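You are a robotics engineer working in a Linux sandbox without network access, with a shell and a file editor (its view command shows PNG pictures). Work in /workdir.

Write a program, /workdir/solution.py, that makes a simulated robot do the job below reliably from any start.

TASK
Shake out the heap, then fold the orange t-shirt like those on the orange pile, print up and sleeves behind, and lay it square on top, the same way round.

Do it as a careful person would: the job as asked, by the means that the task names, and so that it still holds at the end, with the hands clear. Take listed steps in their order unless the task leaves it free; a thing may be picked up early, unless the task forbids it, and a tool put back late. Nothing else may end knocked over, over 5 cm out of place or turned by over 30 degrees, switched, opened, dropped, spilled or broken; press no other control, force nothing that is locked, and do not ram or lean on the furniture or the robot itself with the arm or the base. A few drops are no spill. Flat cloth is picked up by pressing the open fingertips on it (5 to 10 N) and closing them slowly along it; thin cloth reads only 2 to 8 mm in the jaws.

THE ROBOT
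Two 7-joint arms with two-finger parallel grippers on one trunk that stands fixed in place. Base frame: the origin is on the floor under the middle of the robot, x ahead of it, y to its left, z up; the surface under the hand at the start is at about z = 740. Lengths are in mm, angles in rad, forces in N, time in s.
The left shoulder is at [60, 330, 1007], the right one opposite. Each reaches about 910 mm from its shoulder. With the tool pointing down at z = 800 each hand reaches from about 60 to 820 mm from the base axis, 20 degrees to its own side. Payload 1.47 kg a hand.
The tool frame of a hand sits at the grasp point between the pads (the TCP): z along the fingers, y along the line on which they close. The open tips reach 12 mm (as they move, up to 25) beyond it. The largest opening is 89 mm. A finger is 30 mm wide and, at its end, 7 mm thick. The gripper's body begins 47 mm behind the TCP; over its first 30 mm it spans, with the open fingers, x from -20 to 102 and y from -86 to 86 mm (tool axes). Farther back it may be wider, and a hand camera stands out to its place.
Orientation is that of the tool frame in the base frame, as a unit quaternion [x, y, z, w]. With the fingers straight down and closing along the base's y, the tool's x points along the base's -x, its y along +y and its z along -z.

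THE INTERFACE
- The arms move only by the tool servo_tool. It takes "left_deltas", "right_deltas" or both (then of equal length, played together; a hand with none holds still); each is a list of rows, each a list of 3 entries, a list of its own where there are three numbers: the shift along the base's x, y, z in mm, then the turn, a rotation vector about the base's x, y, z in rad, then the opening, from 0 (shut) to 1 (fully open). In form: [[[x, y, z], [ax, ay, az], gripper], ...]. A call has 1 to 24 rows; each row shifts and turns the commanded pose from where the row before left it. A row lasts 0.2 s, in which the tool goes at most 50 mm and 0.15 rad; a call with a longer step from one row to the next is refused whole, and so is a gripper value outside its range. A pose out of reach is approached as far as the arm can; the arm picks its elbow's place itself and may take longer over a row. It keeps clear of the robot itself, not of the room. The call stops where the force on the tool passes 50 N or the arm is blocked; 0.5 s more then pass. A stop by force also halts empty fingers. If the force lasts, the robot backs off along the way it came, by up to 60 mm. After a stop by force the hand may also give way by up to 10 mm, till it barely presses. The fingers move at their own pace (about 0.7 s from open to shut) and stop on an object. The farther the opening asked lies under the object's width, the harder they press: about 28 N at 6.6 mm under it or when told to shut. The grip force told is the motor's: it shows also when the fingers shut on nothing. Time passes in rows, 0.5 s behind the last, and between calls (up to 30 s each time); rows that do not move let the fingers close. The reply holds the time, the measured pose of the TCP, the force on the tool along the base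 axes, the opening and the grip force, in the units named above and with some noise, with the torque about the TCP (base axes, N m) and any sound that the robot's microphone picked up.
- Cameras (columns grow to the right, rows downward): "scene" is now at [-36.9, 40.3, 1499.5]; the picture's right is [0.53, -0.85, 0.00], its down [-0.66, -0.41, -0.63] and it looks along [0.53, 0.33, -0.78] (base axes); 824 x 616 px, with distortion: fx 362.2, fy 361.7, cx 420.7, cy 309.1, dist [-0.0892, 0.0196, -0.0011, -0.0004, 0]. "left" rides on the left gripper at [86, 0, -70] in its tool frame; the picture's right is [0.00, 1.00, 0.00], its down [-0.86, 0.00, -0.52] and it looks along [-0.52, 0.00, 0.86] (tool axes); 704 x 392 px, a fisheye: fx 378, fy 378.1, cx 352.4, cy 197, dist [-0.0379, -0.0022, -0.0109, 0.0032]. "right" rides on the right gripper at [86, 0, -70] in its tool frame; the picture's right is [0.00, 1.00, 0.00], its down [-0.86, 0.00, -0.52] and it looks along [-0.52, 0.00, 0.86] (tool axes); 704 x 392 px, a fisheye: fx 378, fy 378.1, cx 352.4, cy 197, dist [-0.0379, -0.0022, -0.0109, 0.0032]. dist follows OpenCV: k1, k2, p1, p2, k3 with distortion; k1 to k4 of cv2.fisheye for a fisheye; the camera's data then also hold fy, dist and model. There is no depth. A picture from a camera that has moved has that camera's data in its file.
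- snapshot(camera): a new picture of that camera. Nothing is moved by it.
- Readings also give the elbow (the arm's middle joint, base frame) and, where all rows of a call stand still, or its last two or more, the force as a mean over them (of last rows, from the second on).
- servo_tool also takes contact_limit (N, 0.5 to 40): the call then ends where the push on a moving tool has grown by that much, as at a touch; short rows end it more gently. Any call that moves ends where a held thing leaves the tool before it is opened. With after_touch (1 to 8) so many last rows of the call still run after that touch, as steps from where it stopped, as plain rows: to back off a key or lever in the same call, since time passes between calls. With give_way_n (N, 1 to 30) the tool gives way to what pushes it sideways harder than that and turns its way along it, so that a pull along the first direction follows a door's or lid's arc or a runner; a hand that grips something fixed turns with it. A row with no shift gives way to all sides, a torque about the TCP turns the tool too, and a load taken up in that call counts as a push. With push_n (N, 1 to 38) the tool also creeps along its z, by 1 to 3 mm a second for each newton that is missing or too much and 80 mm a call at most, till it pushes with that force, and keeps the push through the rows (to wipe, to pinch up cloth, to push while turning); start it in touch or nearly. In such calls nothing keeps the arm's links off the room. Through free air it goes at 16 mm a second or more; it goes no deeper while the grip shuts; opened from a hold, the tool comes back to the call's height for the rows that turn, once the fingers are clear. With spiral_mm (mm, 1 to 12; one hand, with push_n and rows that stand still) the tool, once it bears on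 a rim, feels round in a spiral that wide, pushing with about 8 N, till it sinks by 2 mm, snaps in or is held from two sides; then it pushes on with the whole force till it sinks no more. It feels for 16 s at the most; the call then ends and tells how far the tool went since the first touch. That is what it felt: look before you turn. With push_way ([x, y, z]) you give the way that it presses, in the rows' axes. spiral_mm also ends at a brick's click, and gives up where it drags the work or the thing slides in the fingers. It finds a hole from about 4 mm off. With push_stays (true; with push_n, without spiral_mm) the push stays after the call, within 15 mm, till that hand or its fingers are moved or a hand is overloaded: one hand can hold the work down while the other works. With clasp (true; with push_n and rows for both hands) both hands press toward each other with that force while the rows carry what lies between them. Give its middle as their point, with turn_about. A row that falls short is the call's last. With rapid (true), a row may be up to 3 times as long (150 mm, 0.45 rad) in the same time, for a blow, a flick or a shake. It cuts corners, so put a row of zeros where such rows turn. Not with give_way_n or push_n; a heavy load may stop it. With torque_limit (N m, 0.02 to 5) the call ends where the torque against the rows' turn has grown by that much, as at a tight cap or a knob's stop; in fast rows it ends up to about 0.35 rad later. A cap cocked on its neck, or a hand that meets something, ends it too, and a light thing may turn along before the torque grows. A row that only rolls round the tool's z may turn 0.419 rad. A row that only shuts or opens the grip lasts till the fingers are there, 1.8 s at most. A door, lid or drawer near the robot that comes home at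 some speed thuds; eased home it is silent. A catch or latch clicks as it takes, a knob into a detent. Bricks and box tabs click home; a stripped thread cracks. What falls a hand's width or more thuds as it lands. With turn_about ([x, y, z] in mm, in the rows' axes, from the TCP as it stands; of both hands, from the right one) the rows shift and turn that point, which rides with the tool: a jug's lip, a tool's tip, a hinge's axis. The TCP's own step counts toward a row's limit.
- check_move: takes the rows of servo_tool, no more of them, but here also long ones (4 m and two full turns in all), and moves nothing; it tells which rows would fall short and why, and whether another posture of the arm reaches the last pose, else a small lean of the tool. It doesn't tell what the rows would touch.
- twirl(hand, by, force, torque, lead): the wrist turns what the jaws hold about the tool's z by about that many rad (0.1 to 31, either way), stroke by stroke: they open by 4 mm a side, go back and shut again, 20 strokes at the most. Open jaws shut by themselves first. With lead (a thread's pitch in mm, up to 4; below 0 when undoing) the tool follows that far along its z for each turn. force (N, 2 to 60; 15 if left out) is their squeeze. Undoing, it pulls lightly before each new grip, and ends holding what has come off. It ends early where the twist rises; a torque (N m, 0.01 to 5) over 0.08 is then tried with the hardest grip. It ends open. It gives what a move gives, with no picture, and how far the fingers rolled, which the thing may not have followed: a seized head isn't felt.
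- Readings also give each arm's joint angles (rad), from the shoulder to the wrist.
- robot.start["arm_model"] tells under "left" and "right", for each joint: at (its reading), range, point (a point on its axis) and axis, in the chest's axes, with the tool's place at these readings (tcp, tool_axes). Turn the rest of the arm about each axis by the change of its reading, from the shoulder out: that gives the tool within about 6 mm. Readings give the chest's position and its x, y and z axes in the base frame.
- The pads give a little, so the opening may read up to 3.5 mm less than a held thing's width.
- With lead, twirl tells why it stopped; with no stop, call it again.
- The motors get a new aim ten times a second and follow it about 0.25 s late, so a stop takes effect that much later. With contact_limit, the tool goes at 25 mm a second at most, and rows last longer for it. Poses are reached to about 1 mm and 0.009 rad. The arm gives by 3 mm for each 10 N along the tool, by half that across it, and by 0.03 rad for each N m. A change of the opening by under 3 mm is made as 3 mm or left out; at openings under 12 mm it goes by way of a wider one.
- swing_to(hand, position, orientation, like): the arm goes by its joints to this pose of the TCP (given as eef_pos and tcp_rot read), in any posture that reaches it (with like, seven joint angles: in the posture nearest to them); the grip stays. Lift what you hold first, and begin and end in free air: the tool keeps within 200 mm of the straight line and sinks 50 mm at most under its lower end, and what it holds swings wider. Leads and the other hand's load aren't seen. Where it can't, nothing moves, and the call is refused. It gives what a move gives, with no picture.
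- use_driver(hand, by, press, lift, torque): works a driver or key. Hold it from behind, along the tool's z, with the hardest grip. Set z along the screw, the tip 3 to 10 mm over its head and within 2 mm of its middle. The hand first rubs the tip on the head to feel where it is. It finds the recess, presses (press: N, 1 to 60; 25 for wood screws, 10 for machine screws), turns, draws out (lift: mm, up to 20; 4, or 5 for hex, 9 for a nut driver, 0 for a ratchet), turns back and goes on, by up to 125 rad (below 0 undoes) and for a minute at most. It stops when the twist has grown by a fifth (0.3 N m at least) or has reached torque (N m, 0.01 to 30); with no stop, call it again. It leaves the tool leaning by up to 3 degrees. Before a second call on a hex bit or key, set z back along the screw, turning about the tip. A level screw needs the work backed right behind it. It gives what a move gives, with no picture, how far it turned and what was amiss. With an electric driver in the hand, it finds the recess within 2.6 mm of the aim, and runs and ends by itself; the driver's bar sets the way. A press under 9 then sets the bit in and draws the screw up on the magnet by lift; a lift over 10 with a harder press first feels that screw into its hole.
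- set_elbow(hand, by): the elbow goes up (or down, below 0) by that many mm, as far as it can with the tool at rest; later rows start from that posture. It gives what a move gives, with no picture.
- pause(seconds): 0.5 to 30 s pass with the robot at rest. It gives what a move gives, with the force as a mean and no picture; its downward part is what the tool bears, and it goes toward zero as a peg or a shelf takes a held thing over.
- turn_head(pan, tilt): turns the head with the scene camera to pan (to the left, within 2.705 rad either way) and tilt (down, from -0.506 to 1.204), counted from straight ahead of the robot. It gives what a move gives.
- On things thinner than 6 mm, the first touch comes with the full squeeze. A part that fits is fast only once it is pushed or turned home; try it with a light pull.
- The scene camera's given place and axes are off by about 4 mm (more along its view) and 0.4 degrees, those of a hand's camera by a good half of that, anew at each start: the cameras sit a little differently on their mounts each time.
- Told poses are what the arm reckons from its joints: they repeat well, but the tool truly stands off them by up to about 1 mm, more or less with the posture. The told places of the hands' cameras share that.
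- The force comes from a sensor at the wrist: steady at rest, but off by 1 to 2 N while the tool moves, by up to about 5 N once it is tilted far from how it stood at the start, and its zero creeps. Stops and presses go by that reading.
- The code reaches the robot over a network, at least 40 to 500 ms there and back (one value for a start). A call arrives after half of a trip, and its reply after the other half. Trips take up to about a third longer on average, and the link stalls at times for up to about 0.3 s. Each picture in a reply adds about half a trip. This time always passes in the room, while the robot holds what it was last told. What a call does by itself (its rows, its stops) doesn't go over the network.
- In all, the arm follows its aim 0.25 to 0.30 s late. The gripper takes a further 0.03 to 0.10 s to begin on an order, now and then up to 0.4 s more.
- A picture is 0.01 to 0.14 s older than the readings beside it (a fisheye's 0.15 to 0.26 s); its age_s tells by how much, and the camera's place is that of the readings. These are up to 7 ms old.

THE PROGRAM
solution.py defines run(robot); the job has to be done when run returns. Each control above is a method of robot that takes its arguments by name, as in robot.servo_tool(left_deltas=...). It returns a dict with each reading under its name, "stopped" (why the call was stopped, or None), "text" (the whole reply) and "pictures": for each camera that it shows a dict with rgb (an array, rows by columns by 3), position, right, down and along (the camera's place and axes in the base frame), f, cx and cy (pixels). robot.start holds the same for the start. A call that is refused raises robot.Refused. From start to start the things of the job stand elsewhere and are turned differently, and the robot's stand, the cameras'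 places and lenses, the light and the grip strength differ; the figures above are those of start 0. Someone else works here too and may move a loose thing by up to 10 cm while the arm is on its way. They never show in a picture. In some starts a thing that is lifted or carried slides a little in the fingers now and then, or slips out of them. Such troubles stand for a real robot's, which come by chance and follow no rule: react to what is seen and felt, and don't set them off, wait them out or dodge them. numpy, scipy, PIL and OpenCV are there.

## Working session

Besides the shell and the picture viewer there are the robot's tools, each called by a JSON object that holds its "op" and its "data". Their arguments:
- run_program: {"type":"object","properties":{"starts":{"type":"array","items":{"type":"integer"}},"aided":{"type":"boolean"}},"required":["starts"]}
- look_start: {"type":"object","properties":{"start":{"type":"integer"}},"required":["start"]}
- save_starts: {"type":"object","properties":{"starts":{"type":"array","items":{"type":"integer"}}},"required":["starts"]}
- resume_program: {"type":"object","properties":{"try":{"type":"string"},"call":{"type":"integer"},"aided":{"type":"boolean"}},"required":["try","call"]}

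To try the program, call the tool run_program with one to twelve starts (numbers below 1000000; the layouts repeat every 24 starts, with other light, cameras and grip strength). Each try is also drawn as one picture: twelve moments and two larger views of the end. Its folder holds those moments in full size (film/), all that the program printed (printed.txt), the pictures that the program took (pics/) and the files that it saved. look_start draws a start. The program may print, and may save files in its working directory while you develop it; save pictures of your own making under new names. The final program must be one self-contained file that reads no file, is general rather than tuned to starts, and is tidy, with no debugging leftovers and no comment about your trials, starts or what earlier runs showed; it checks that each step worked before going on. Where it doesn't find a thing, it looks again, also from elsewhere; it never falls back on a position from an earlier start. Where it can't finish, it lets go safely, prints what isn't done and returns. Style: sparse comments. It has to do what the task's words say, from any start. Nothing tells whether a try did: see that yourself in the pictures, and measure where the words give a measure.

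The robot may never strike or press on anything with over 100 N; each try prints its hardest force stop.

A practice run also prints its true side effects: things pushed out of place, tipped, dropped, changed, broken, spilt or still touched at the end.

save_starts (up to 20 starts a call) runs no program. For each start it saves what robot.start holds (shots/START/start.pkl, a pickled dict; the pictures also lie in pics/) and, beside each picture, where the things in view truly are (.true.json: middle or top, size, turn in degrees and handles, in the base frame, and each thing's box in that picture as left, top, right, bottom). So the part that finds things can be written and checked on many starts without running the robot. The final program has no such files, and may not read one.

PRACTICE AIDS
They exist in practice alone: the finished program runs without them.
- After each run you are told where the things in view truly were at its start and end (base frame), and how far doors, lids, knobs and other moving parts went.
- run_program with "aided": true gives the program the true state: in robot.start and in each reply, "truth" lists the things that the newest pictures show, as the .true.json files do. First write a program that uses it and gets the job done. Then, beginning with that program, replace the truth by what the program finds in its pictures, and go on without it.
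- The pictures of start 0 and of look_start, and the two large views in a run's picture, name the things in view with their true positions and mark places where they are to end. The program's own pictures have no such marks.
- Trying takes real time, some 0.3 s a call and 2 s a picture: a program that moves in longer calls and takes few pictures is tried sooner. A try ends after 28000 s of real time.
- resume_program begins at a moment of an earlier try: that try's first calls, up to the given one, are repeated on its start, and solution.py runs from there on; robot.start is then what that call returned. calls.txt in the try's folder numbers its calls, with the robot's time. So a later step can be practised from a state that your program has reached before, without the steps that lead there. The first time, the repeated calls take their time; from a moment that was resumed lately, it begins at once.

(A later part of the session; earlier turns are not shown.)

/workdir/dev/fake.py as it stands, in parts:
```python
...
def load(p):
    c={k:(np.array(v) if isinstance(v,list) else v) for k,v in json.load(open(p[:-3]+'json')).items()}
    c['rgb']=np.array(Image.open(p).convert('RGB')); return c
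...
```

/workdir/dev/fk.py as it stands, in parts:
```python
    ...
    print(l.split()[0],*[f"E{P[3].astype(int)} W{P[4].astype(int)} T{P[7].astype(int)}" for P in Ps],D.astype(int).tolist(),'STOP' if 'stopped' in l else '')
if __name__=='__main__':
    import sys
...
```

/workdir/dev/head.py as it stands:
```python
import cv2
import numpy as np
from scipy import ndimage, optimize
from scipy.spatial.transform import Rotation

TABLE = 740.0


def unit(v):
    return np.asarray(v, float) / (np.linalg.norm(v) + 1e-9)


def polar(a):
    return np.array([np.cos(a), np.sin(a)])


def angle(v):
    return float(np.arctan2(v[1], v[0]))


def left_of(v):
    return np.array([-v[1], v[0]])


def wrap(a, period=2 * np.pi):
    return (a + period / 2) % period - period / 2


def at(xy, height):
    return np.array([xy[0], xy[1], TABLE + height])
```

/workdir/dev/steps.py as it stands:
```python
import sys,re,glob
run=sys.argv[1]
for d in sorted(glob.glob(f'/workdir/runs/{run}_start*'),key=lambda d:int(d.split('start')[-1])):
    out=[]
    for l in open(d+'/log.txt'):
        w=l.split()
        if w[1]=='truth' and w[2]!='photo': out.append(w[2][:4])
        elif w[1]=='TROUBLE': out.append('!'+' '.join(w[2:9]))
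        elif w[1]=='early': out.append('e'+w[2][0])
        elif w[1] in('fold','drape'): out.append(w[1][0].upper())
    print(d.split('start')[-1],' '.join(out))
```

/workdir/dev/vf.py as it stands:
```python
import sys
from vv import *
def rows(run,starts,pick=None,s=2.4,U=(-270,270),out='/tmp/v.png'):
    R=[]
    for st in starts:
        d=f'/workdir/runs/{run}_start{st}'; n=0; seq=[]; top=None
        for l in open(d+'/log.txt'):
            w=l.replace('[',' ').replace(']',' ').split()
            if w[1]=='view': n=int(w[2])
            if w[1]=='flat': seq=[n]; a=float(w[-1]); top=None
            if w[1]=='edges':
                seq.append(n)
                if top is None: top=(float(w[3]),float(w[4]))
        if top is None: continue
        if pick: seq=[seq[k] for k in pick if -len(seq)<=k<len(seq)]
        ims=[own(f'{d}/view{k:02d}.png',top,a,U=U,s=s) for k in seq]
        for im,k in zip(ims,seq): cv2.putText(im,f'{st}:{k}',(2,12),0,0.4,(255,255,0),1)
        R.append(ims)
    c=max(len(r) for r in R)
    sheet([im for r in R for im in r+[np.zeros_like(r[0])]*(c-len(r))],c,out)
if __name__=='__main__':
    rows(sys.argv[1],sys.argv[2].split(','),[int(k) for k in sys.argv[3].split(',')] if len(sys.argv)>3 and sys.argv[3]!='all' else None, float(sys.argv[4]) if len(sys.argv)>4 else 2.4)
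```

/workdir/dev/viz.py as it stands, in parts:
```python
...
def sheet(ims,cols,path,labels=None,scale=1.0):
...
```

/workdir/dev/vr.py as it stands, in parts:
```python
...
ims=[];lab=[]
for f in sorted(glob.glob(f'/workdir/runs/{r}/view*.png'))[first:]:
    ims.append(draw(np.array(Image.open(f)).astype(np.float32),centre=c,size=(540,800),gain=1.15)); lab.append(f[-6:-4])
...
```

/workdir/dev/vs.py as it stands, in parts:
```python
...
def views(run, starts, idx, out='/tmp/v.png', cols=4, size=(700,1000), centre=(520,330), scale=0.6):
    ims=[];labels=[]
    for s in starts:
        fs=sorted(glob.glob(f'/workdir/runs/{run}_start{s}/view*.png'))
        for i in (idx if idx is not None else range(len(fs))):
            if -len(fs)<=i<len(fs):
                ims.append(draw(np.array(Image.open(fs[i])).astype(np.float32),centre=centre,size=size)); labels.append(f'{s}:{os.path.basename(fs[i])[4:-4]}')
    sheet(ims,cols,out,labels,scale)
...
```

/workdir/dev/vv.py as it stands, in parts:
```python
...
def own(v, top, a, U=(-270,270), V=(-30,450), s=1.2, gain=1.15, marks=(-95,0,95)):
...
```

{"op": "run_program", "data": {"starts": [0,1,3,5,8,9,10,14,16,17,19,23], "aided": true}}

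```text
start 0: the program ran to its end; ended at 217 s after 100 calls; force stops 0; side effects: none; picture: runs/013_start0/film.png
truly, at the start (base frame, mm): orange t-shirt middle [441.0, 376.0, 772.0], its own corners (two of the hem, then the upper outer ends) [[438.0, 438.0, 742.0], [438.0, 389.0, 741.0], [345.0, 344.0, 741.0], [512.0, 424.0, 741.0]], the middle of its top edge [420.0, 288.0, 744.0], 20% lying open; folded orange t-shirt middle [353.0, 34.0, 771.0], turned -83.0 degrees; folded orange t-shirt middle [365.0, 43.0, 750.0], turned -85.0 degrees; card tray middle [615.0, -45.0, 762.0], turned -90.0 degrees; preamp leaflet middle [824.0, 130.0, 873.0], turned -90.0 degrees; earplug case middle [380.0, -295.0, 749.0], turned -2.0 degrees
truly, at the end (base frame, mm): orange t-shirt middle [496.0, 418.0, 746.0], its own corners (two of the hem, then the upper outer ends) [[421.0, 383.0, 757.0], [599.0, 181.0, 749.0], [294.0, 312.0, 745.0], [619.0, 643.0, 750.0]], the middle of its top edge [385.0, 550.0, 742.0], 71% lying open; earplug case middle [380.0, -295.0, 749.0], turned -2.0 degrees; harmonica middle [265.0, -375.0, 749.0], turned -87.0 degrees; valve carton middle [340.0, -385.0, 752.0], turned -94.0 degrees; pick tin middle [418.0, -390.0, 749.0], turned -85.0 degrees; folded orange t-shirt middle [353.0, 34.0, 771.0], turned -83.0 degrees; guitar tuner middle [497.0, -385.0, 748.0], turned -93.0 degrees; folded orange t-shirt middle [365.0, 43.0, 750.0], turned -85.0 degrees; blue box inner wall middle [390.0, -501.0, 741.0], turned to -0.0 degrees (shut 90.0, open 0.0); blue box wall top middle [390.0, -530.0, 741.0], turned to -0.0 degrees (shut 90.0, open 0.0); blue box right front ear middle [267.0, -561.0, 741.0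], turned to -0.0 degrees (shut 90.0, open 0.0); blue box front wall middle [390.0, -560.0, 741.0], turned to -0.0 degrees (shut 90.0, open 0.0)
truly, parts that move: blue box inner wall turns from 90 (shut) to 0 (open) degrees: -0 at the start, -0 to -0 on the way, -0 at the end; blue box wall top turns from 90 (shut) to 0 (open) degrees: -0 at the start, -0 to -0 on the way, -0 at the end; blue box right front ear turns from 90 (shut) to 0 (open) degrees: -0 at the start, -0 to -0 on the way, -0 at the end; blue box front wall turns from 90 (shut) to 0 (open) degrees: -0 at the start, -0 to -0 on the way, -0 at the end

start 1: the program ran to its end; ended at 205 s after 104 calls; force stops 0; side effects: none; picture: runs/013_start1/film.png
truly, at the start (base frame, mm): orange t-shirt middle [419.0, 384.0, 772.0], its own corners (two of the hem, then the upper outer ends) [[422.0, 322.0, 742.0], [421.0, 371.0, 741.0], [515.0, 416.0, 741.0], [348.0, 337.0, 741.0]], the middle of its top edge [440.0, 473.0, 744.0], 20% lying open; folded orange t-shirt middle [356.0, 15.0, 771.0], turned -94.0 degrees; folded orange t-shirt middle [366.0, 14.0, 750.0], turned -97.0 degrees; card tray middle [615.0, -45.0, 762.0], turned -90.0 degrees
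truly, at the end (base frame, mm): orange t-shirt middle [341.0, 13.0, 785.0], its own corners (two of the hem, then the upper outer ends) [[452.0, 115.0, 764.0], [398.0, -131.0, 742.0], [346.0, 2.0, 789.0], [318.0, 56.0, 789.0]], the middle of its top edge [463.0, 4.0, 783.0], 38% lying open; earplug case middle [380.0, -295.0, 749.0], turned -2.0 degrees; harmonica middle [265.0, -375.0, 749.0], turned -87.0 degrees; valve carton middle [340.0, -385.0, 752.0], turned -94.0 degrees; pick tin middle [418.0, -390.0, 749.0], turned -85.0 degrees; folded orange t-shirt middle [356.0, 15.0, 771.0], turned -94.0 degrees; guitar tuner middle [497.0, -385.0, 748.0], turned -93.0 degrees; folded orange t-shirt middle [366.0, 14.0, 750.0], turned -97.0 degrees; blue box inner wall middle [390.0, -501.0, 741.0], turned to -0.0 degrees (shut 90.0, open 0.0); blue box wall top middle [390.0, -530.0, 741.0], turned to -0.0 degrees (shut 90.0, open 0.0); blue box right front ear middle [267.0, -561.0, 741.0], turned to -0.0 degrees (shut 90.0, open 0.0); blue box front wall middle [390.0, -560.0, 741.0], turned to -0.0 degrees (shut 90.0, open 0.0)
truly, parts that move: blue box inner wall turns from 90 (shut) to 0 (open) degrees: -0 at the start, -0 to -0 on the way, -0 at the end; blue box wall top turns from 90 (shut) to 0 (open) degrees: -0 at the start, -0 to -0 on the way, -0 at the end; blue box right front ear turns from 90 (shut) to 0 (open) degrees: -0 at the start, -0 to -0 on the way, -0 at the end; blue box front wall turns from 90 (shut) to 0 (open) degrees: -0 at the start, -0 to -0 on the way, -0 at the end

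start 3: the program ran to its end; ended at 200 s after 108 calls; force stops 0; side effects: none; picture: runs/013_start3/film.png
truly, at the start (base frame, mm): orange t-shirt middle [569.0, 334.0, 772.0], its own corners (two of the hem, then the upper outer ends) [[572.0, 272.0, 742.0], [571.0, 321.0, 741.0], [665.0, 366.0, 741.0], [498.0, 287.0, 741.0]], the middle of its top edge [590.0, 423.0, 744.0], 20% lying open; folded orange t-shirt middle [512.0, -80.0, 771.0], turned -88.0 degrees; folded orange t-shirt middle [522.0, -76.0, 750.0], turned -91.0 degrees
truly, at the end (base frame, mm): orange t-shirt middle [492.0, -78.0, 781.0], its own corners (two of the hem, then the upper outer ends) [[582.0, 39.0, 742.0], [560.0, -222.0, 742.0], [487.0, -110.0, 787.0], [470.0, -34.0, 787.0]], the middle of its top edge [616.0, -83.0, 783.0], 40% lying open; harmonica middle [415.0, -425.0, 749.0], turned -87.0 degrees; earplug case middle [530.0, -345.0, 749.0], turned -2.0 degrees; folded orange t-shirt middle [522.0, -76.0, 750.0], turned -91.0 degrees; valve carton middle [490.0, -435.0, 752.0], turned -94.0 degrees; pick tin middle [568.0, -440.0, 749.0], turned -85.0 degrees
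truly, parts that move: blue box inner wall turns from 90 (shut) to 0 (open) degrees: -0 at the start, -0 to -0 on the way, -0 at the end; blue box wall top turns from 90 (shut) to 0 (open) degrees: -0 at the start, -0 to -0 on the way, -0 at the end

start 5: the program ran to its end; ended at 269 s after 148 calls; force stops 0; side effects: none; picture: runs/013_start5/film.png
truly, at the start (base frame, mm): orange t-shirt middle [569.0, 334.0, 772.0], its own corners (two of the hem, then the upper outer ends) [[572.0, 272.0, 742.0], [571.0, 321.0, 741.0], [665.0, 366.0, 741.0], [498.0, 287.0, 741.0]], the middle of its top edge [590.0, 423.0, 744.0], 20% lying open; folded orange t-shirt middle [504.0, -46.0, 771.0], turned -87.0 degrees; folded orange t-shirt middle [515.0, -41.0, 750.0], turned -90.0 degrees
truly, at the end (base frame, mm): orange t-shirt middle [496.0, -48.0, 779.0], its own corners (two of the hem, then the upper outer ends) [[585.0, 62.0, 754.0], [571.0, -180.0, 743.0], [478.0, -149.0, 761.0], [483.0, 13.0, 792.0]], the middle of its top edge [624.0, -43.0, 781.0], 42% lying open; harmonica middle [415.0, -425.0, 749.0], turned -87.0 degrees; folded orange t-shirt middle [504.0, -46.0, 771.0], turned -87.0 degrees; earplug case middle [530.0, -345.0, 749.0], turned -2.0 degrees; valve carton middle [490.0, -435.0, 752.0], turned -94.0 degrees; pick tin middle [568.0, -440.0, 749.0], turned -85.0 degrees
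truly, parts that move: blue box inner wall turns from 90 (shut) to 0 (open) degrees: -0 at the start, -0 to -0 on the way, -0 at the end

start 8: the program ran to its end; ended at 193 s after 104 calls; force stops 0; side effects: none; picture: runs/013_start8/film.png
truly, at the start (base frame, mm): orange t-shirt middle [469.0, 334.0, 772.0], its own corners (two of the hem, then the upper outer ends) [[472.0, 272.0, 742.0], [471.0, 321.0, 741.0], [565.0, 366.0, 741.0], [398.0, 287.0, 741.0]], the middle of its top edge [490.0, 423.0, 744.0], 20% lying open; folded orange t-shirt middle [391.0, -80.0, 771.0], turned -95.0 degrees; folded orange t-shirt middle [401.0, -81.0, 750.0], turned -98.0 degrees
truly, at the end (base frame, mm): orange t-shirt middle [391.0, -77.0, 786.0], its own corners (two of the hem, then the upper outer ends) [[476.0, 21.0, 747.0], [446.0, -169.0, 791.0], [377.0, -111.0, 786.0], [386.0, -23.0, 786.0]], the middle of its top edge [518.0, -87.0, 768.0], 37% lying open; folded orange t-shirt middle [391.0, -80.0, 771.0], turned -95.0 degrees; earplug case middle [430.0, -345.0, 749.0], turned -2.0 degrees; harmonica middle [315.0, -425.0, 749.0], turned -87.0 degrees; folded orange t-shirt middle [401.0, -81.0, 750.0], turned -98.0 degrees; valve carton middle [390.0, -435.0, 752.0], turned -94.0 degrees; pick tin middle [468.0, -440.0, 749.0], turned -85.0 degrees; guitar tuner middle [547.0, -435.0, 748.0], turned -93.0 degrees
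truly, parts that move: blue box inner wall turns from 90 (shut) to 0 (open) degrees: -0 at the start, -0 to -0 on the way, -0 at the end; blue box wall top turns from 90 (shut) to 0 (open) degrees: -0 at the start, -0 to -0 on the way, -0 at the end

start 9: the program ran to its end; ended at 196 s after 107 calls; force stops 0; side effects: none; picture: runs/013_start9/film.png
truly, at the start (base frame, mm): orange t-shirt middle [419.0, 384.0, 772.0], its own corners (two of the hem, then the upper outer ends) [[422.0, 322.0, 742.0], [421.0, 371.0, 741.0], [515.0, 416.0, 741.0], [348.0, 337.0, 741.0]], the middle of its top edge [440.0, 473.0, 744.0], 20% lying open; folded orange t-shirt middle [335.0, -21.0, 771.0], turned -88.0 degrees; folded orange t-shirt middle [345.0, -17.0, 750.0], turned -91.0 degrees; card tray middle [605.0, -39.0, 762.0], turned -88.0 degrees
truly, at the end (base frame, mm): orange t-shirt middle [484.0, 393.0, 748.0], its own corners (two of the hem, then the upper outer ends) [[695.0, 432.0, 758.0], [690.0, 371.0, 758.0], [397.0, 372.0, 767.0], [404.0, 389.0, 757.0]], the middle of its top edge [288.0, 387.0, 742.0], 54% lying open; earplug case middle [380.0, -295.0, 749.0], turned -2.0 degrees; harmonica middle [265.0, -375.0, 749.0], turned -87.0 degrees; valve carton middle [340.0, -385.0, 752.0], turned -94.0 degrees; pick tin middle [418.0, -390.0, 749.0], turned -85.0 degrees; folded orange t-shirt middle [335.0, -21.0, 771.0], turned -88.0 degrees; folded orange t-shirt middle [345.0, -17.0, 750.0], turned -91.0 degrees; guitar tuner middle [497.0, -385.0, 748.0], turned -93.0 degrees; blue box inner wall middle [390.0, -501.0, 741.0], turned to -0.0 degrees (shut 90.0, open 0.0); blue box wall top middle [390.0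, -530.0, 741.0], turned to -0.0 degrees (shut 90.0, open 0.0); blue box right front ear middle [267.0, -561.0, 741.0], turned to -0.0 degrees (shut 90.0, open 0.0); blue box front wall middle [390.0, -560.0, 741.0], turned to -0.0 degrees (shut 90.0, open 0.0)
truly, parts that move: blue box inner wall turns from 90 (shut) to 0 (open) degrees: -0 at the start, -0 to -0 on the way, -0 at the end; blue box wall top turns from 90 (shut) to 0 (open) degrees: -0 at the start, -0 to -0 on the way, -0 at the end; blue box right front ear turns from 90 (shut) to 0 (open) degrees: -0 at the start, -0 to -0 on the way, -0 at the end; blue box front wall turns from 90 (shut) to 0 (open) degrees: -0 at the start, -0 to -0 on the way, -0 at the end

start 10: the program crashed; ended at 154 s after 85 calls; force stops 0; side effects: none; picture: runs/013_start10/film.png
truly, at the start (base frame, mm): orange t-shirt middle [519.0, 334.0, 772.0], its own corners (two of the hem, then the upper outer ends) [[522.0, 272.0, 742.0], [521.0, 321.0, 741.0], [615.0, 366.0, 741.0], [448.0, 287.0, 741.0]], the middle of its top edge [540.0, 423.0, 744.0], 20% lying open; folded orange t-shirt middle [448.0, -48.0, 771.0], turned -79.0 degrees; folded orange t-shirt middle [458.0, -36.0, 750.0], turned -81.0 degrees; card tray middle [715.0, -95.0, 762.0], turned -90.0 degrees; earplug case middle [480.0, -345.0, 749.0], turned -2.0 degrees
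truly, at the end (base frame, mm): orange t-shirt middle [526.0, 329.0, 748.0], its own corners (two of the hem, then the upper outer ends) [[730.0, 342.0, 752.0], [740.0, 277.0, 757.0], [454.0, 308.0, 774.0], [450.0, 322.0, 746.0]], the middle of its top edge [328.0, 345.0, 742.0], 55% lying open; folded orange t-shirt middle [448.0, -48.0, 771.0], turned -79.0 degrees; harmonica middle [365.0, -425.0, 749.0], turned -87.0 degrees; earplug case middle [480.0, -345.0, 749.0], turned -2.0 degrees; folded orange t-shirt middle [458.0, -36.0, 750.0], turned -81.0 degrees; valve carton middle [440.0, -435.0, 752.0], turned -94.0 degrees; pick tin middle [518.0, -440.0, 749.0], turned -85.0 degrees
Traceback (most recent call last):
  File "solution.py", line 864, in run
    job.fold_sides(); job.see_pile(); job.drape(); break
                      ~~~~~~~~~~~~^^
  File "solution.py", line 688, in see_pile
    view = top_view(self.look(self.pile, 480), PILE - 8)
                    ~~~~~~~~~^^^^^^^^^^^^^^^^
  File "solution.py", line 408, in look
    self.arms.read(self.robot.swing_to(hand='left', position=pose[:3].tolist(),
                   ~~~~~~~~~~~~~~~~~~~^^^^^^^^^^^^^^^^^^^^^^^^^^^^^^^^^^^^^^^^^
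Refused: it found no way there; nothing moved

start 14: the program ran to its end; ended at 184 s after 108 calls; force stops 0; side effects: none; picture: runs/013_start14/film.png
truly, at the start (base frame, mm): orange t-shirt middle [469.0, 384.0, 772.0], its own corners (two of the hem, then the upper outer ends) [[472.0, 322.0, 742.0], [471.0, 371.0, 741.0], [565.0, 416.0, 741.0], [398.0, 337.0, 741.0]], the middle of its top edge [490.0, 473.0, 744.0], 20% lying open; folded orange t-shirt middle [410.0, 40.0, 771.0], turned -84.0 degrees; folded orange t-shirt middle [422.0, 48.0, 750.0], turned -87.0 degrees
truly, at the end (base frame, mm): orange t-shirt middle [408.0, 41.0, 795.0], its own corners (two of the hem, then the upper outer ends) [[496.0, 106.0, 783.0], [499.0, -50.0, 781.0], [380.0, 23.0, 787.0], [407.0, 41.0, 786.0]], the middle of its top edge [518.0, 41.0, 783.0], 30% lying open; harmonica middle [315.0, -375.0, 749.0], turned -87.0 degrees; earplug case middle [430.0, -295.0, 749.0], turned -2.0 degrees; valve carton middle [390.0, -385.0, 752.0], turned -94.0 degrees; pick tin middle [468.0, -390.0, 749.0], turned -85.0 degrees; folded orange t-shirt middle [410.0, 40.0, 771.0], turned -84.0 degrees; folded orange t-shirt middle [422.0, 48.0, 750.0], turned -87.0 degrees; guitar tuner middle [547.0, -385.0, 748.0], turned -93.0 degrees; blue box inner wall middle [440.0, -501.0, 741.0], turned to -0.0 degrees (shut 90.0, open 0.0); blue box right front ear middle [317.0, -561.0, 741.0], turned to -0.0 degrees (shut 90.0, open 0.0); blue box wall top middle [440.0, -530.0, 741.0], turned to -0.0 degrees (shut 90.0, open 0.0)
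truly, parts that move: blue box inner wall turns from 90 (shut) to 0 (open) degrees: -0 at the start, -0 to -0 on the way, -0 at the end; blue box right front ear turns from 90 (shut) to 0 (open) degrees: -0 at the start, -0 to -0 on the way, -0 at the end; blue box wall top turns from 90 (shut) to 0 (open) degrees: -0 at the start, -0 to -0 on the way, -0 at the end

start 16: the program ran to its end; ended at 196 s after 95 calls; force stops 0; side effects: none; picture: runs/013_start16/film.png
truly, at the start (base frame, mm): orange t-shirt middle [491.0, 426.0, 772.0], its own corners (two of the hem, then the upper outer ends) [[488.0, 488.0, 742.0], [488.0, 439.0, 741.0], [395.0, 394.0, 741.0], [562.0, 474.0, 741.0]], the middle of its top edge [470.0, 338.0, 744.0], 20% lying open; folded orange t-shirt middle [399.0, -14.0, 771.0], turned -83.0 degrees; folded orange t-shirt middle [410.0, -4.0, 750.0], turned -86.0 degrees; card tray middle [665.0, 5.0, 762.0], turned -90.0 degrees; earplug case middle [430.0, -245.0, 749.0], turned -2.0 degrees
truly, at the end (base frame, mm): orange t-shirt middle [434.0, 519.0, 753.0], its own corners (two of the hem, then the upper outer ends) [[423.0, 447.0, 783.0], [522.0, 319.0, 746.0], [355.0, 330.0, 747.0], [417.0, 749.0, 752.0]], the middle of its top edge [316.0, 564.0, 742.0], 53% lying open; harmonica middle [315.0, -325.0, 749.0], turned -87.0 degrees; valve carton middle [390.0, -335.0, 752.0], turned -94.0 degrees; earplug case middle [430.0, -245.0, 749.0], turned -2.0 degrees; pick tin middle [468.0, -340.0, 749.0], turned -85.0 degrees; folded orange t-shirt middle [399.0, -14.0, 771.0], turned -83.0 degrees; blue box inner wall middle [440.0, -451.0, 741.0], turned to -0.0 degrees (shut 90.0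, open 0.0); folded orange t-shirt middle [410.0, -4.0, 750.0], turned -86.0 degrees; guitar tuner middle [547.0, -335.0, 748.0], turned -93.0 degrees; blue box right front ear middle [317.0, -511.0, 741.0], turned to -0.0 degrees (shut 90.0, open 0.0); blue box wall top middle [440.0, -480.0, 741.0], turned to -0.0 degrees (shut 90.0, open 0.0); blue box front wall middle [440.0, -510.0, 741.0], turned to -0.0 degrees (shut 90.0, open 0.0)
truly, parts that move: blue box inner wall turns from 90 (shut) to 0 (open) degrees: -0 at the start, -0 to -0 on the way, -0 at the end; blue box right front ear turns from 90 (shut) to 0 (open) degrees: -0 at the start, -0 to -0 on the way, -0 at the end; blue box wall top turns from 90 (shut) to 0 (open) degrees: -0 at the start, -0 to -0 on the way, -0 at the end; blue box front wall turns from 90 (shut) to 0 (open) degrees: -0 at the start, -0 to -0 on the way, -0 at the end

start 17: the program ran to its end; ended at 215 s after 109 calls; force stops 0; side effects: none; picture: runs/013_start17/film.png
truly, at the start (base frame, mm): orange t-shirt middle [569.0, 334.0, 772.0], its own corners (two of the hem, then the upper outer ends) [[572.0, 272.0, 742.0], [572.0, 321.0, 741.0], [665.0, 366.0, 741.0], [498.0, 286.0, 741.0]], the middle of its top edge [590.0, 422.0, 744.0], 20% lying open; folded orange t-shirt middle [507.0, -112.0, 771.0], turned -91.0 degrees; folded orange t-shirt middle [517.0, -110.0, 750.0], turned -93.0 degrees
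truly, at the end (base frame, mm): orange t-shirt middle [509.0, -123.0, 790.0], its own corners (two of the hem, then the upper outer ends) [[609.0, -60.0, 798.0], [587.0, -249.0, 747.0], [501.0, -112.0, 786.0], [507.0, -113.0, 792.0]], the middle of its top edge [620.0, -116.0, 783.0], 34% lying open; harmonica middle [415.0, -425.0, 749.0], turned -87.0 degrees; folded orange t-shirt middle [507.0, -112.0, 771.0], turned -91.0 degrees; earplug case middle [530.0, -345.0, 749.0], turned -2.0 degrees; valve carton middle [490.0, -435.0, 752.0], turned -94.0 degrees; pick tin middle [568.0, -440.0, 749.0], turned -85.0 degrees
truly, parts that move: blue box inner wall turns from 90 (shut) to 0 (open) degrees: -0 at the start, -0 to -0 on the way, -0 at the end; blue box wall top turns from 90 (shut) to 0 (open) degrees: -0 at the start, -0 to -0 on the way, -0 at the end; blue box front wall turns from 90 (shut) to 0 (open) degrees: -0 at the start, -0 to -0 on the way, -0 at the end; blue box left front ear turns from 90 (shut) to 0 (open) degrees: -0 at the start, -0 to -0 on the way, -0 at the end

start 19: the program ran to its end; ended at 144 s after 85 calls; force stops 0; side effects: none; picture: runs/013_start19/film.png
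truly, at the start (base frame, mm): orange t-shirt middle [469.0, 434.0, 772.0], its own corners (two of the hem, then the upper outer ends) [[472.0, 372.0, 742.0], [472.0, 421.0, 741.0], [565.0, 466.0, 741.0], [398.0, 386.0, 741.0]], the middle of its top edge [490.0, 522.0, 744.0], 20% lying open; folded orange t-shirt middle [396.0, 113.0, 771.0], turned -96.0 degrees; folded orange t-shirt middle [406.0, 111.0, 750.0], turned -98.0 degrees; card tray middle [665.0, 5.0, 762.0], turned -90.0 degrees; earplug case middle [430.0, -245.0, 749.0], turned -2.0 degrees; valve carton middle [390.0, -335.0, 752.0], turned -94.0 degrees; pick tin middle [468.0, -340.0, 749.0], turned -85.0 degrees; guitar tuner middle [547.0, -335.0, 748.0], turned -93.0 degrees
truly, at the end (base frame, mm): orange t-shirt middle [526.0, 501.0, 746.0], its own corners (two of the hem, then the upper outer ends) [[492.0, 557.0, 752.0], [637.0, 736.0, 751.0], [323.0, 620.0, 752.0], [618.0, 255.0, 748.0]], the middle of its top edge [406.0, 373.0, 742.0], 73% lying open; harmonica middle [315.0, -325.0, 749.0], turned -87.0 degrees; valve carton middle [390.0, -335.0, 752.0], turned -94.0 degrees; earplug case middle [430.0, -245.0, 749.0], turned -2.0 degrees; pick tin middle [468.0, -340.0, 749.0], turned -85.0 degrees; folded orange t-shirt middle [396.0, 113.0, 771.0], turned -96.0 degrees; blue box inner wall middle [440.0, -451.0, 741.0], turned to -0.0 degrees (shut 90.0, open 0.0); folded orange t-shirt middle [406.0, 111.0, 750.0], turned -98.0 degrees; guitar tuner middle [547.0, -335.0, 748.0], turned -93.0 degrees; blue box right front ear middle [317.0, -511.0, 741.0], turned to -0.0 degrees (shut 90.0, open 0.0); blue box wall top middle [440.0, -480.0, 741.0], turned to -0.0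 degrees (shut 90.0, open 0.0); blue box front wall middle [440.0, -510.0, 741.0], turned to -0.0 degrees (shut 90.0, open 0.0)
truly, parts that move: blue box inner wall turns from 90 (shut) to 0 (open) degrees: -0 at the start, -0 to -0 on the way, -0 at the end; blue box right front ear turns from 90 (shut) to 0 (open) degrees: -0 at the start, -0 to -0 on the way, -0 at the end; blue box wall top turns from 90 (shut) to 0 (open) degrees: -0 at the start, -0 to -0 on the way, -0 at the end; blue box front wall turns from 90 (shut) to 0 (open) degrees: -0 at the start, -0 to -0 on the way, -0 at the end

start 23: the program ran to its end; ended at 197 s after 100 calls; force stops 0; side effects: none; picture: runs/013_start23/film.png
truly, at the start (base frame, mm): orange t-shirt middle [491.0, 426.0, 772.0], its own corners (two of the hem, then the upper outer ends) [[488.0, 488.0, 742.0], [488.0, 439.0, 741.0], [395.0, 394.0, 741.0], [562.0, 474.0, 741.0]], the middle of its top edge [470.0, 338.0, 744.0], 20% lying open; folded orange t-shirt middle [405.0, 9.0, 771.0], turned -92.0 degrees; folded orange t-shirt middle [415.0, 11.0, 750.0], turned -94.0 degrees; card tray middle [665.0, 5.0, 762.0], turned -90.0 degrees; earplug case middle [430.0, -245.0, 749.0], turned -2.0 degrees; preamp leaflet middle [874.0, 180.0, 873.0], turned -90.0 degrees
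truly, at the end (base frame, mm): orange t-shirt middle [459.0, 549.0, 756.0], its own corners (two of the hem, then the upper outer ends) [[378.0, 479.0, 756.0], [485.0, 385.0, 742.0], [465.0, 361.0, 741.0], [427.0, 760.0, 764.0]], the middle of its top edge [377.0, 574.0, 742.0], 38% lying open; harmonica middle [315.0, -325.0, 749.0], turned -87.0 degrees; valve carton middle [390.0, -335.0, 752.0], turned -94.0 degrees; earplug case middle [430.0, -245.0, 749.0], turned -2.0 degrees; pick tin middle [468.0, -340.0, 749.0], turned -85.0 degrees; folded orange t-shirt middle [405.0, 9.0, 771.0], turned -92.0 degrees; blue box inner wall middle [440.0, -451.0, 741.0], turned to -0.0 degrees (shut 90.0, open 0.0); folded orange t-shirt middle [415.0, 11.0, 750.0], turned -94.0 degrees; guitar tuner middle [547.0, -335.0, 748.0], turned -93.0 degrees; blue box right front ear middle [317.0, -511.0, 741.0], turned to -0.0 degrees (shut 90.0, open 0.0); blue box wall top middle [440.0, -480.0, 741.0], turned to -0.0 degrees (shut 90.0, open 0.0); blue box front wall middle [440.0, -510.0, 741.0], turned to -0.0 degrees (shut 90.0, open 0.0)
truly, parts that move: blue box inner wall turns from 90 (shut) to 0 (open) degrees: -0 at the start, -0 to -0 on the way, -0 at the end; blue box right front ear turns from 90 (shut) to 0 (open) degrees: -0 at the start, -0 to -0 on the way, -0 at the end; blue box wall top turns from 90 (shut) to 0 (open) degrees: -0 at the start, -0 to -0 on the way, -0 at the end; blue box front wall turns from 90 (shut) to 0 (open) degrees: -0 at the start, -0 to -0 on the way, -0 at the end
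```

```bash
cd /workdir/dev; python3 steps.py 013; python3 vf.py 013 1,3,5,8,9,10,14,17 1,2,3,4 2.4; python3 - <<'E'
from PIL import Image
im=Image.open('/tmp/v.png'); w,h=im.size
o=Image.new('RGB',(2*w,h//2)); o.paste(im.crop((0,0,w,h//2)),(0,0)); o.paste(im.crop((0,h//2,w,h)),(w,0)); o.save('/tmp/v.png')
E
for s in 1 3 5 8 9 10 14 17; do echo == $s $(head -1 /workdir/runs/013_start$s/log.txt | cut -c44-110); grep -E " (fold|edges|drape) " /workdir/runs/013_start$s/log.txt | cut -d' ' -f2- | sed 's/edges 1 \[[^]]*\]//' ; done
```

```text
0 heap hang diag hang diag hang diag hang end
1 heap hang diag shou F F F F D end
3 heap hang diag shou F F F F D end
5 heap hang !the cloth is out of reach lost hang diag hang diag shou F F F F D end
8 heap hang diag shou F F F F D end
9 heap hang diag shou F F F F !the pinch is empty end
10 heap hang diag shou F F F F
14 heap hang diag shou F F F F D end
16 heap hang diag hang diag hang diag hang !the cloth is out of reach end
17 heap hang diag shou F F F F D end
19 heap hang !the cloth is out of reach lost hang !the cloth is out of reach lost hang !the cloth is out of reach lost hang end
23 heap hang diag hang diag hang diag shou end
== 1 0, 'hemv': 385, 'roll': 0.7, 'sleeve': 'tip', 'bite': 0.45, 'drag':
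fold 1 [153 385] 43 -0.0048
 [119 174 220 224 192 136 122 103 87 86] [130 214 247 218 156 154 152 151 150 148] 771
fold 1 [228.79 154.04] 106 0.211
 [99 103 102 100 105 108 104 93 87 85] [129 213 243 214 155 155 153 152 150 149] 782
fold -1 [-149 385] 38.5 -0.0048
 [99 103 102 100 105 108 106 94 87 86] [120 170 208 221 174 111 104 98 95 91] 782
fold -1 [-226.2   154.99] 104 -0.193
 [95 99 99 101 105 109 106 94 88 87] [95 100 103 109 113 111 106 98 95 91] 781
drape 145 1.84 37.5
== 3 0, 'hemv': 385, 'roll': 0, 'sleeve': 'mid', 'bite': 0.45, 'drag': 1
fold 1 [149 385] 39.8 0.00153
 [110 162 214 226 198 123 102 83 65 65] [133 209 248 222 157 156 154 153 153 150] 771
fold 1 [210.66 180.75] 89.5 0.996
 [96 99 97 92 98 106 102 83 65 65] [131 211 247 220 157 156 155 153 153 150] 777
fold -1 [-152 385] 44.1 -0.00247
 [94 97 96 93 100 107 103 86 69 71] [115 160 199 221 181 108 94 86 78 69] 777
fold -1 [-197.73  179.6 ] 77.4 -1.01
 [91 94 96 93 100 107 103 86 69 71] [98 98 91 95 101 103 97 89 79 71] 781
drape 143 -0.176 45
== 5 0, 'hemv': 385, 'roll': 0.7, 'sleeve': 'mid', 'bite': 0.34, 'drag':
fold 1 [155 385] 50.8 0.00562
 [121 170 217 222 186 122 107 104 101 97] [125 192 203 209 155 155 156 155 156 156] 765
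fold 1 [208.14 173.85] 91.9 1.01
 [106 107 108 107 106 107 106 104 99 96] [128 193 204 208 156 156 157 157 157 157] 781
fold -1 [-158 385] 53.8 0.00162
 [104 106 107 107 105 106 105 103 99 96] [117 155 184 185 158 101 92 88 86 84] 780
fold -1 [-167.64  179.4 ] 50.2 -1.01
 [102 104 106 107 105 106 105 103 99 97] [97 114 101 90 94 96 93 89 86 85] 780
drape 145 0.943 45.1
== 8 0, 'hemv': 360, 'roll': 0.7, 'sleeve': 'tip', 'bite': 0.34, 'drag':
fold 1 [155 360] 52.1 0.0064
 [121 168 206 211 178 117 106 94 93 91] [128 207 233 215 156 157 157 157 157 157] 772
fold 1 [212.18 158.39] 94.1 0.202
 [96 105 108 110 114 115 109 98 94 93] [127 207 233 215 156 157 157 157 157 157] 770
fold -1 [-157 360] 55.7 -0.0016
 [96 105 108 110 114 115 108 96 93 90] [121 171 204 209 159 100 100 98 95 91] 771
fold -1 [-213.77  152.77] 96.1 -0.202
 [94 104 107 110 114 115 108 96 93 90] [94 98 101 99 102 102 100 99 95 91] 776
drape 142 1.84 38.3
== 9 0, 'hemv': 360, 'roll': 0.7, 'sleeve': 'mid', 'bite': 0.45, 'drag':
fold 1 [151 360] 41.5 -0.00988
 [117 170 210 216 180 113 98 94 91 91] [133 211 246 218 154 154 153 154 155 150] 765
fold 1 [194.92 181.15] 73.8 0.999
 [104 107 102 98 103 101 98 96 91 90] [133 211 245 217 154 154 153 154 153 151] 776
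fold -1 [-154 360] 45.7 0.00212
 [102 107 102 97 101 100 96 94 89 87] [120 169 211 224 174 105 93 88 85 83] 776
fold -1 [-198.42  173.38] 78.1 -1.01
 [100 105 102 98 102 100 96 94 90 88] [100 104 97 90 95 96 93 89 85 83] 777
== 10 0, 'hemv': 385, 'roll': 0.35, 'sleeve': 'mid', 'bite': 0.34, 'drag'
fold 1 [150 385] 46.2 -0.00191
 [130 183 218 204 138 120 101 92 91 86] [123 220 239 210 154 153 154 153 152 148] 770
fold 1 [198.98 166.2 ] 83.3 0.995
 [101 102 102 99 108 107 100 93 91 87] [126 222 239 212 155 154 154 152 152 148] 768
fold -1 [-150 385] 46.7 0.0101
 [101 102 102 99 109 107 101 93 93 89] [121 159 203 216 165 99 94 91 85 82] 768
fold -1 [-192.11  170.69] 76.1 -0.999
 [97 100 102 100 108 107 101 93 93 89] [103 105 102 94 95 98 98 94 89 82] 776
== 14 0, 'hemv': 385, 'roll': 0, 'sleeve': 'tip', 'bite': 0.34, 'drag': 1
fold 1 [156 385] 53 0.00283
 [117 170 220 220 189 123 104 89 84 79] [127 213 248 219 158 158 157 155 153 150] 768
fold 1 [226.65 151.05] 109 0.2
 [94 96 96 96 102 104 96 88 84 80] [131 215 250 220 159 158 157 154 153 150] 784
fold -1 [-152 385] 47.1 0.00283
 [92 96 97 96 103 104 96 89 85 83] [115 165 201 225 184 110 98 92 87 83] 784
fold -1 [-225.79  163.63] 108 -0.206
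 [90 94 95 96 103 104 96 90 86 83] [98 105 109 110 111 107 102 96 91 85] 784
drape 141 -0.395 39.9
== 17 0, 'hemv': 400, 'roll': 0.7, 'sleeve': 'tip', 'bite': 0.45, 'drag':
fold 1 [144 400] 33.6 0.0103
 [138 197 234 218 189 135 122 108 100 89] [136 221 246 214 155 154 155 154 153 150] 769
fold 1 [235.93 137.19] 113 0.206
 [99 104 105 106 114 115 112 106 100 89] [139 221 245 213 155 154 155 154 153 149] 769
fold -1 [-150 400] 40.8 0.0183
 [99 102 105 106 114 115 112 107 103 94] [128 183 232 215 177 123 111 103 95 88] 768
fold -1 [-236.28  140.06] 115 -0.198
 [93 101 104 106 114 115 111 107 103 94] [98 99 101 103 106 110 109 105 96 89] 768
drape 143 -0.62 37.2
```

View /tmp/v.png

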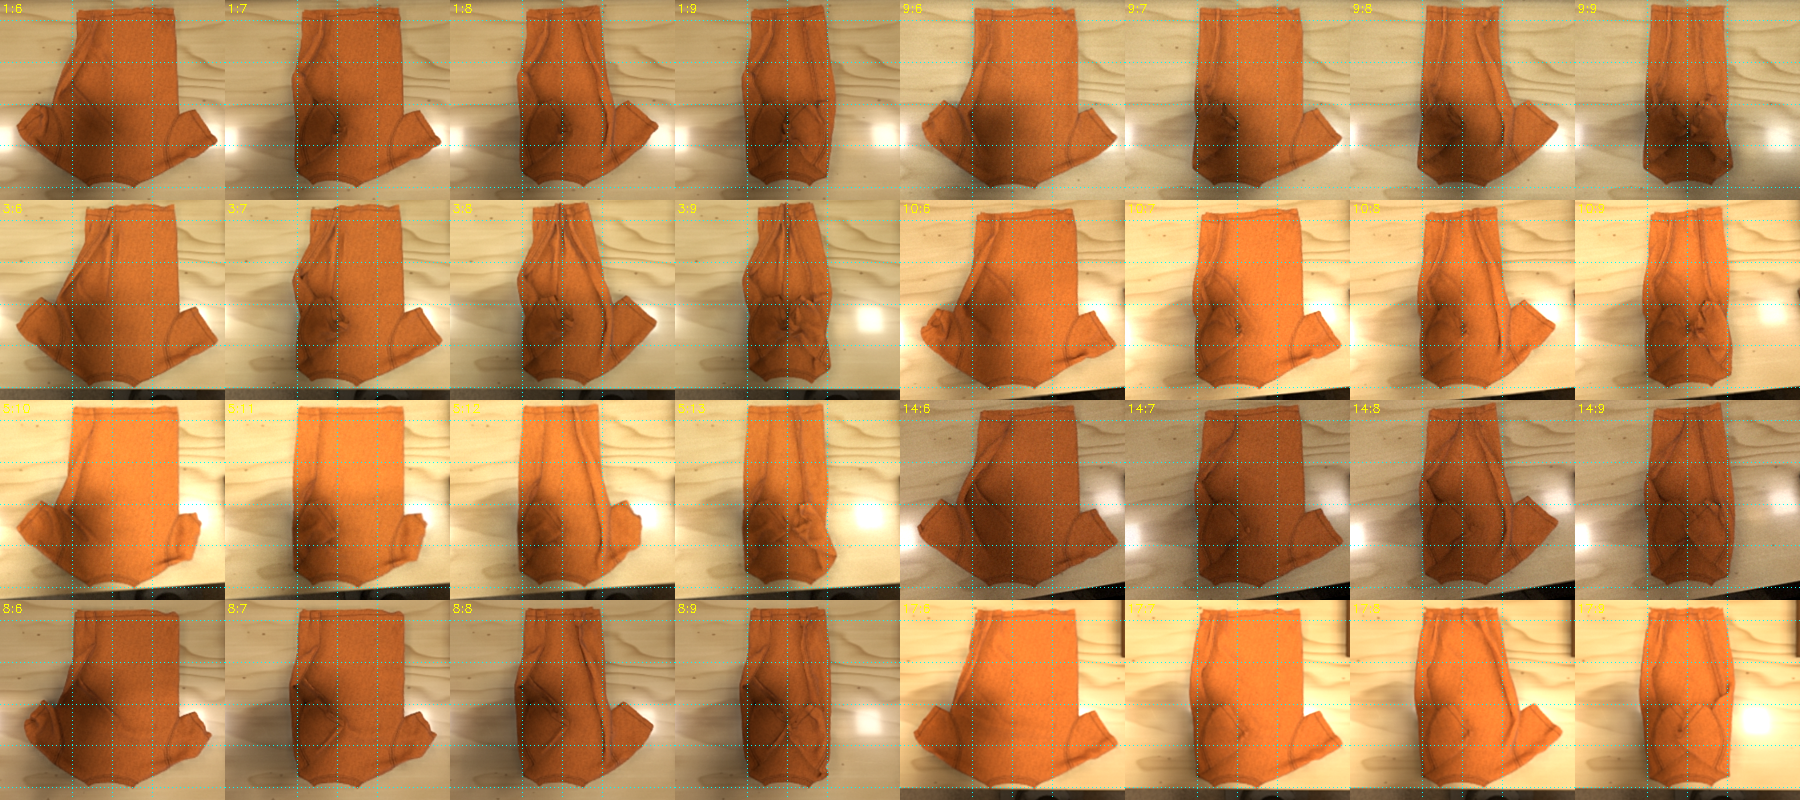

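```bash
cd /workdir/dev; cat > vd.py <<'E'
import sys
from vv import *
def drape(run,starts,out='/tmp/v.png'):
    ims=[];lab=[]
    for s in starts:
        d=f'/workdir/runs/{run}_start{s}'
        L=[l.replace('[',' ').replace(']',' ').split() for l in open(d+'/log.txt')]
        pile=[w for w in L if w[1]=='pile'][-1]; c=np.array([float(pile[2]),float(pile[3])]); a=np.radians(float(pile[6]))
        fs=sorted(glob.glob(d+'/pics/*_scene.png'))[1:][-4:]
        for f in fs:
            p=load(f); q=at(c,200)-p['position']; z=q@p['along']
            u,v=p['f']*(q@p['right'])/z+p['cx'],p['f']*(q@p['down'])/z+p['cy']
            im=cv2.getRectSubPix(p['rgb'],(200,230),(float(u),float(v)+10))
            ims.append(cv2.resize(im,(300,345),interpolation=cv2.INTER_CUBIC)); lab.append(s)
        v=np.array(Image.open(sorted(glob.glob(d+'/view*.png'))[-1])).astype(np.float32)
        im=own(v,c,a,U=(-150,150),V=(-172,173),s=1.0,marks=())
        cv2.rectangle(im,(150-94,172-114),(150+94,172+114),(0,255,255),1)
        ims.append(im); lab.append(s)
    sheet(ims,5,out,lab,float(sys.argv[3]) if len(sys.argv)>3 else 1)
if __name__=='__main__': drape(sys.argv[1],sys.argv[2].split(','))
E
python3 vd.py 013 1,3,8,14,17 0.95;  for s in 1 3 5 8 14 17; do echo == $s; grep -E "pile|photo|truth end" /workdir/runs/013_start$s/log.txt | cut -d' ' -f2- ; done
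```

```text
== 1
pile [355.03  19.78] [181 218] -5.44
truth photo [[472 75 782] [442 -84 796] [439 -1 1082] [414 51 1060]] [411 11 1193] 0.1 1204
truth photo [[452 114 767] [393 -134 742] [279 7 944] [264 68 925]] [246 26 1059] 0.3 1070
truth photo [[451 115 765] [396 -133 742] [263 14 871] [235 71 852]] [231 27 985] 0.33 996
truth photo [[453 114 764] [398 -131 742] [346 2 789] [318 56 789]] [429 8 807] 0.35 816
truth end [[452 115 764] [398 -131 742] [346 2 789] [318 56 789]] [463 4 783] 0.38 807
== 3
pile [512.22 -75.8 ] [217 181] 0.0573
truth photo [[605 36 778] [614 -159 788] [606 -107 1071] [585 -24 1048]] [563 -81 1178] 0.1 1192
truth photo [[580 37 742] [561 -222 742] [441 -110 942] [420 -26 922]] [395 -81 1052] 0.33 1065
truth photo [[581 39 742] [560 -222 742] [426 -112 865] [395 -24 846]] [381 -80 976] 0.37 989
truth photo [[582 39 742] [560 -222 742] [487 -110 787] [470 -34 787]] [580 -82 809] 0.37 814
truth end [[582 39 742] [560 -222 742] [487 -110 787] [470 -34 787]] [616 -83 783] 0.4 806
== 5
pile [505.4 -40.6] [216 179] 1.82
truth photo [[589 65 779] [617 -111 796] [630 -160 1063] [581 12 1050]] [556 -46 1183] 0.12 1199
truth photo [[579 68 762] [568 -134 792] [456 -172 933] [422 9 923]] [389 -50 1057] 0.33 1072
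truth photo [[582 68 761] [565 -184 743] [431 -176 855] [397 6 848]] [375 -52 982] 0.36 997
truth photo [[583 60 753] [571 -181 744] [478 -149 762] [484 13 793]] [568 -46 809] 0.37 817
truth end [[585 62 754] [571 -180 743] [478 -149 761] [483 13 792]] [624 -43 781] 0.42 813
== 8
pile [394.18 -77.29] [180 218] -4.91
truth photo [[494 20 789] [488 -158 815] [491 -120 1080] [491 -44 1061]] [446 -80 1188] 0.09 1208
truth photo [[476 20 750] [446 -166 799] [325 -106 946] [328 -29 931]] [280 -65 1055] 0.29 1075
truth photo [[475 21 748] [445 -168 799] [307 -105 871] [310 -28 855]] [265 -64 980] 0.32 1000
truth photo [[476 21 748] [448 -170 786] [378 -111 787] [386 -24 787]] [462 -81 803] 0.32 830
truth end [[476 21 747] [446 -169 791] [377 -111 786] [386 -23 786]] [518 -87 768] 0.37 829
== 14
pile [408.35  40.11] [217 180] 4.76
truth photo [[511 112 802] [530 -23 789] [477 39 1073] [466 56 1095]] [458 41 1193] 0.09 1206
truth photo [[495 104 789] [494 -52 810] [327 23 942] [310 41 962]] [293 26 1062] 0.27 1074
truth photo [[491 107 792] [491 -53 813] [302 20 865] [285 40 889]] [278 25 988] 0.29 1001
truth photo [[497 109 783] [502 -47 780] [380 23 787] [407 41 787]] [476 41 811] 0.27 825
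truth end [[496 106 783] [499 -50 781] [380 23 787] [407 41 786]] [518 41 783] 0.3 823
== 17
pile [ 507.74 -109.5 ] [217 177] 0
truth photo [[629 -70 800] [606 -193 795] [585 -112 1091] [574 -116 1103]] [556 -124 1194] 0.1 1207
truth photo [[607 -53 810] [582 -246 747] [425 -115 957] [415 -116 966]] [389 -124 1060] 0.3 1075
truth photo [[604 -53 810] [582 -248 746] [403 -115 882] [393 -116 892]] [374 -124 985] 0.34 1000
truth photo [[608 -61 801] [587 -251 747] [502 -112 787] [508 -113 792]] [577 -125 810] 0.31 820
truth end [[609 -60 798] [587 -249 747] [501 -112 786] [507 -113 792]] [620 -116 783] 0.34 818
```

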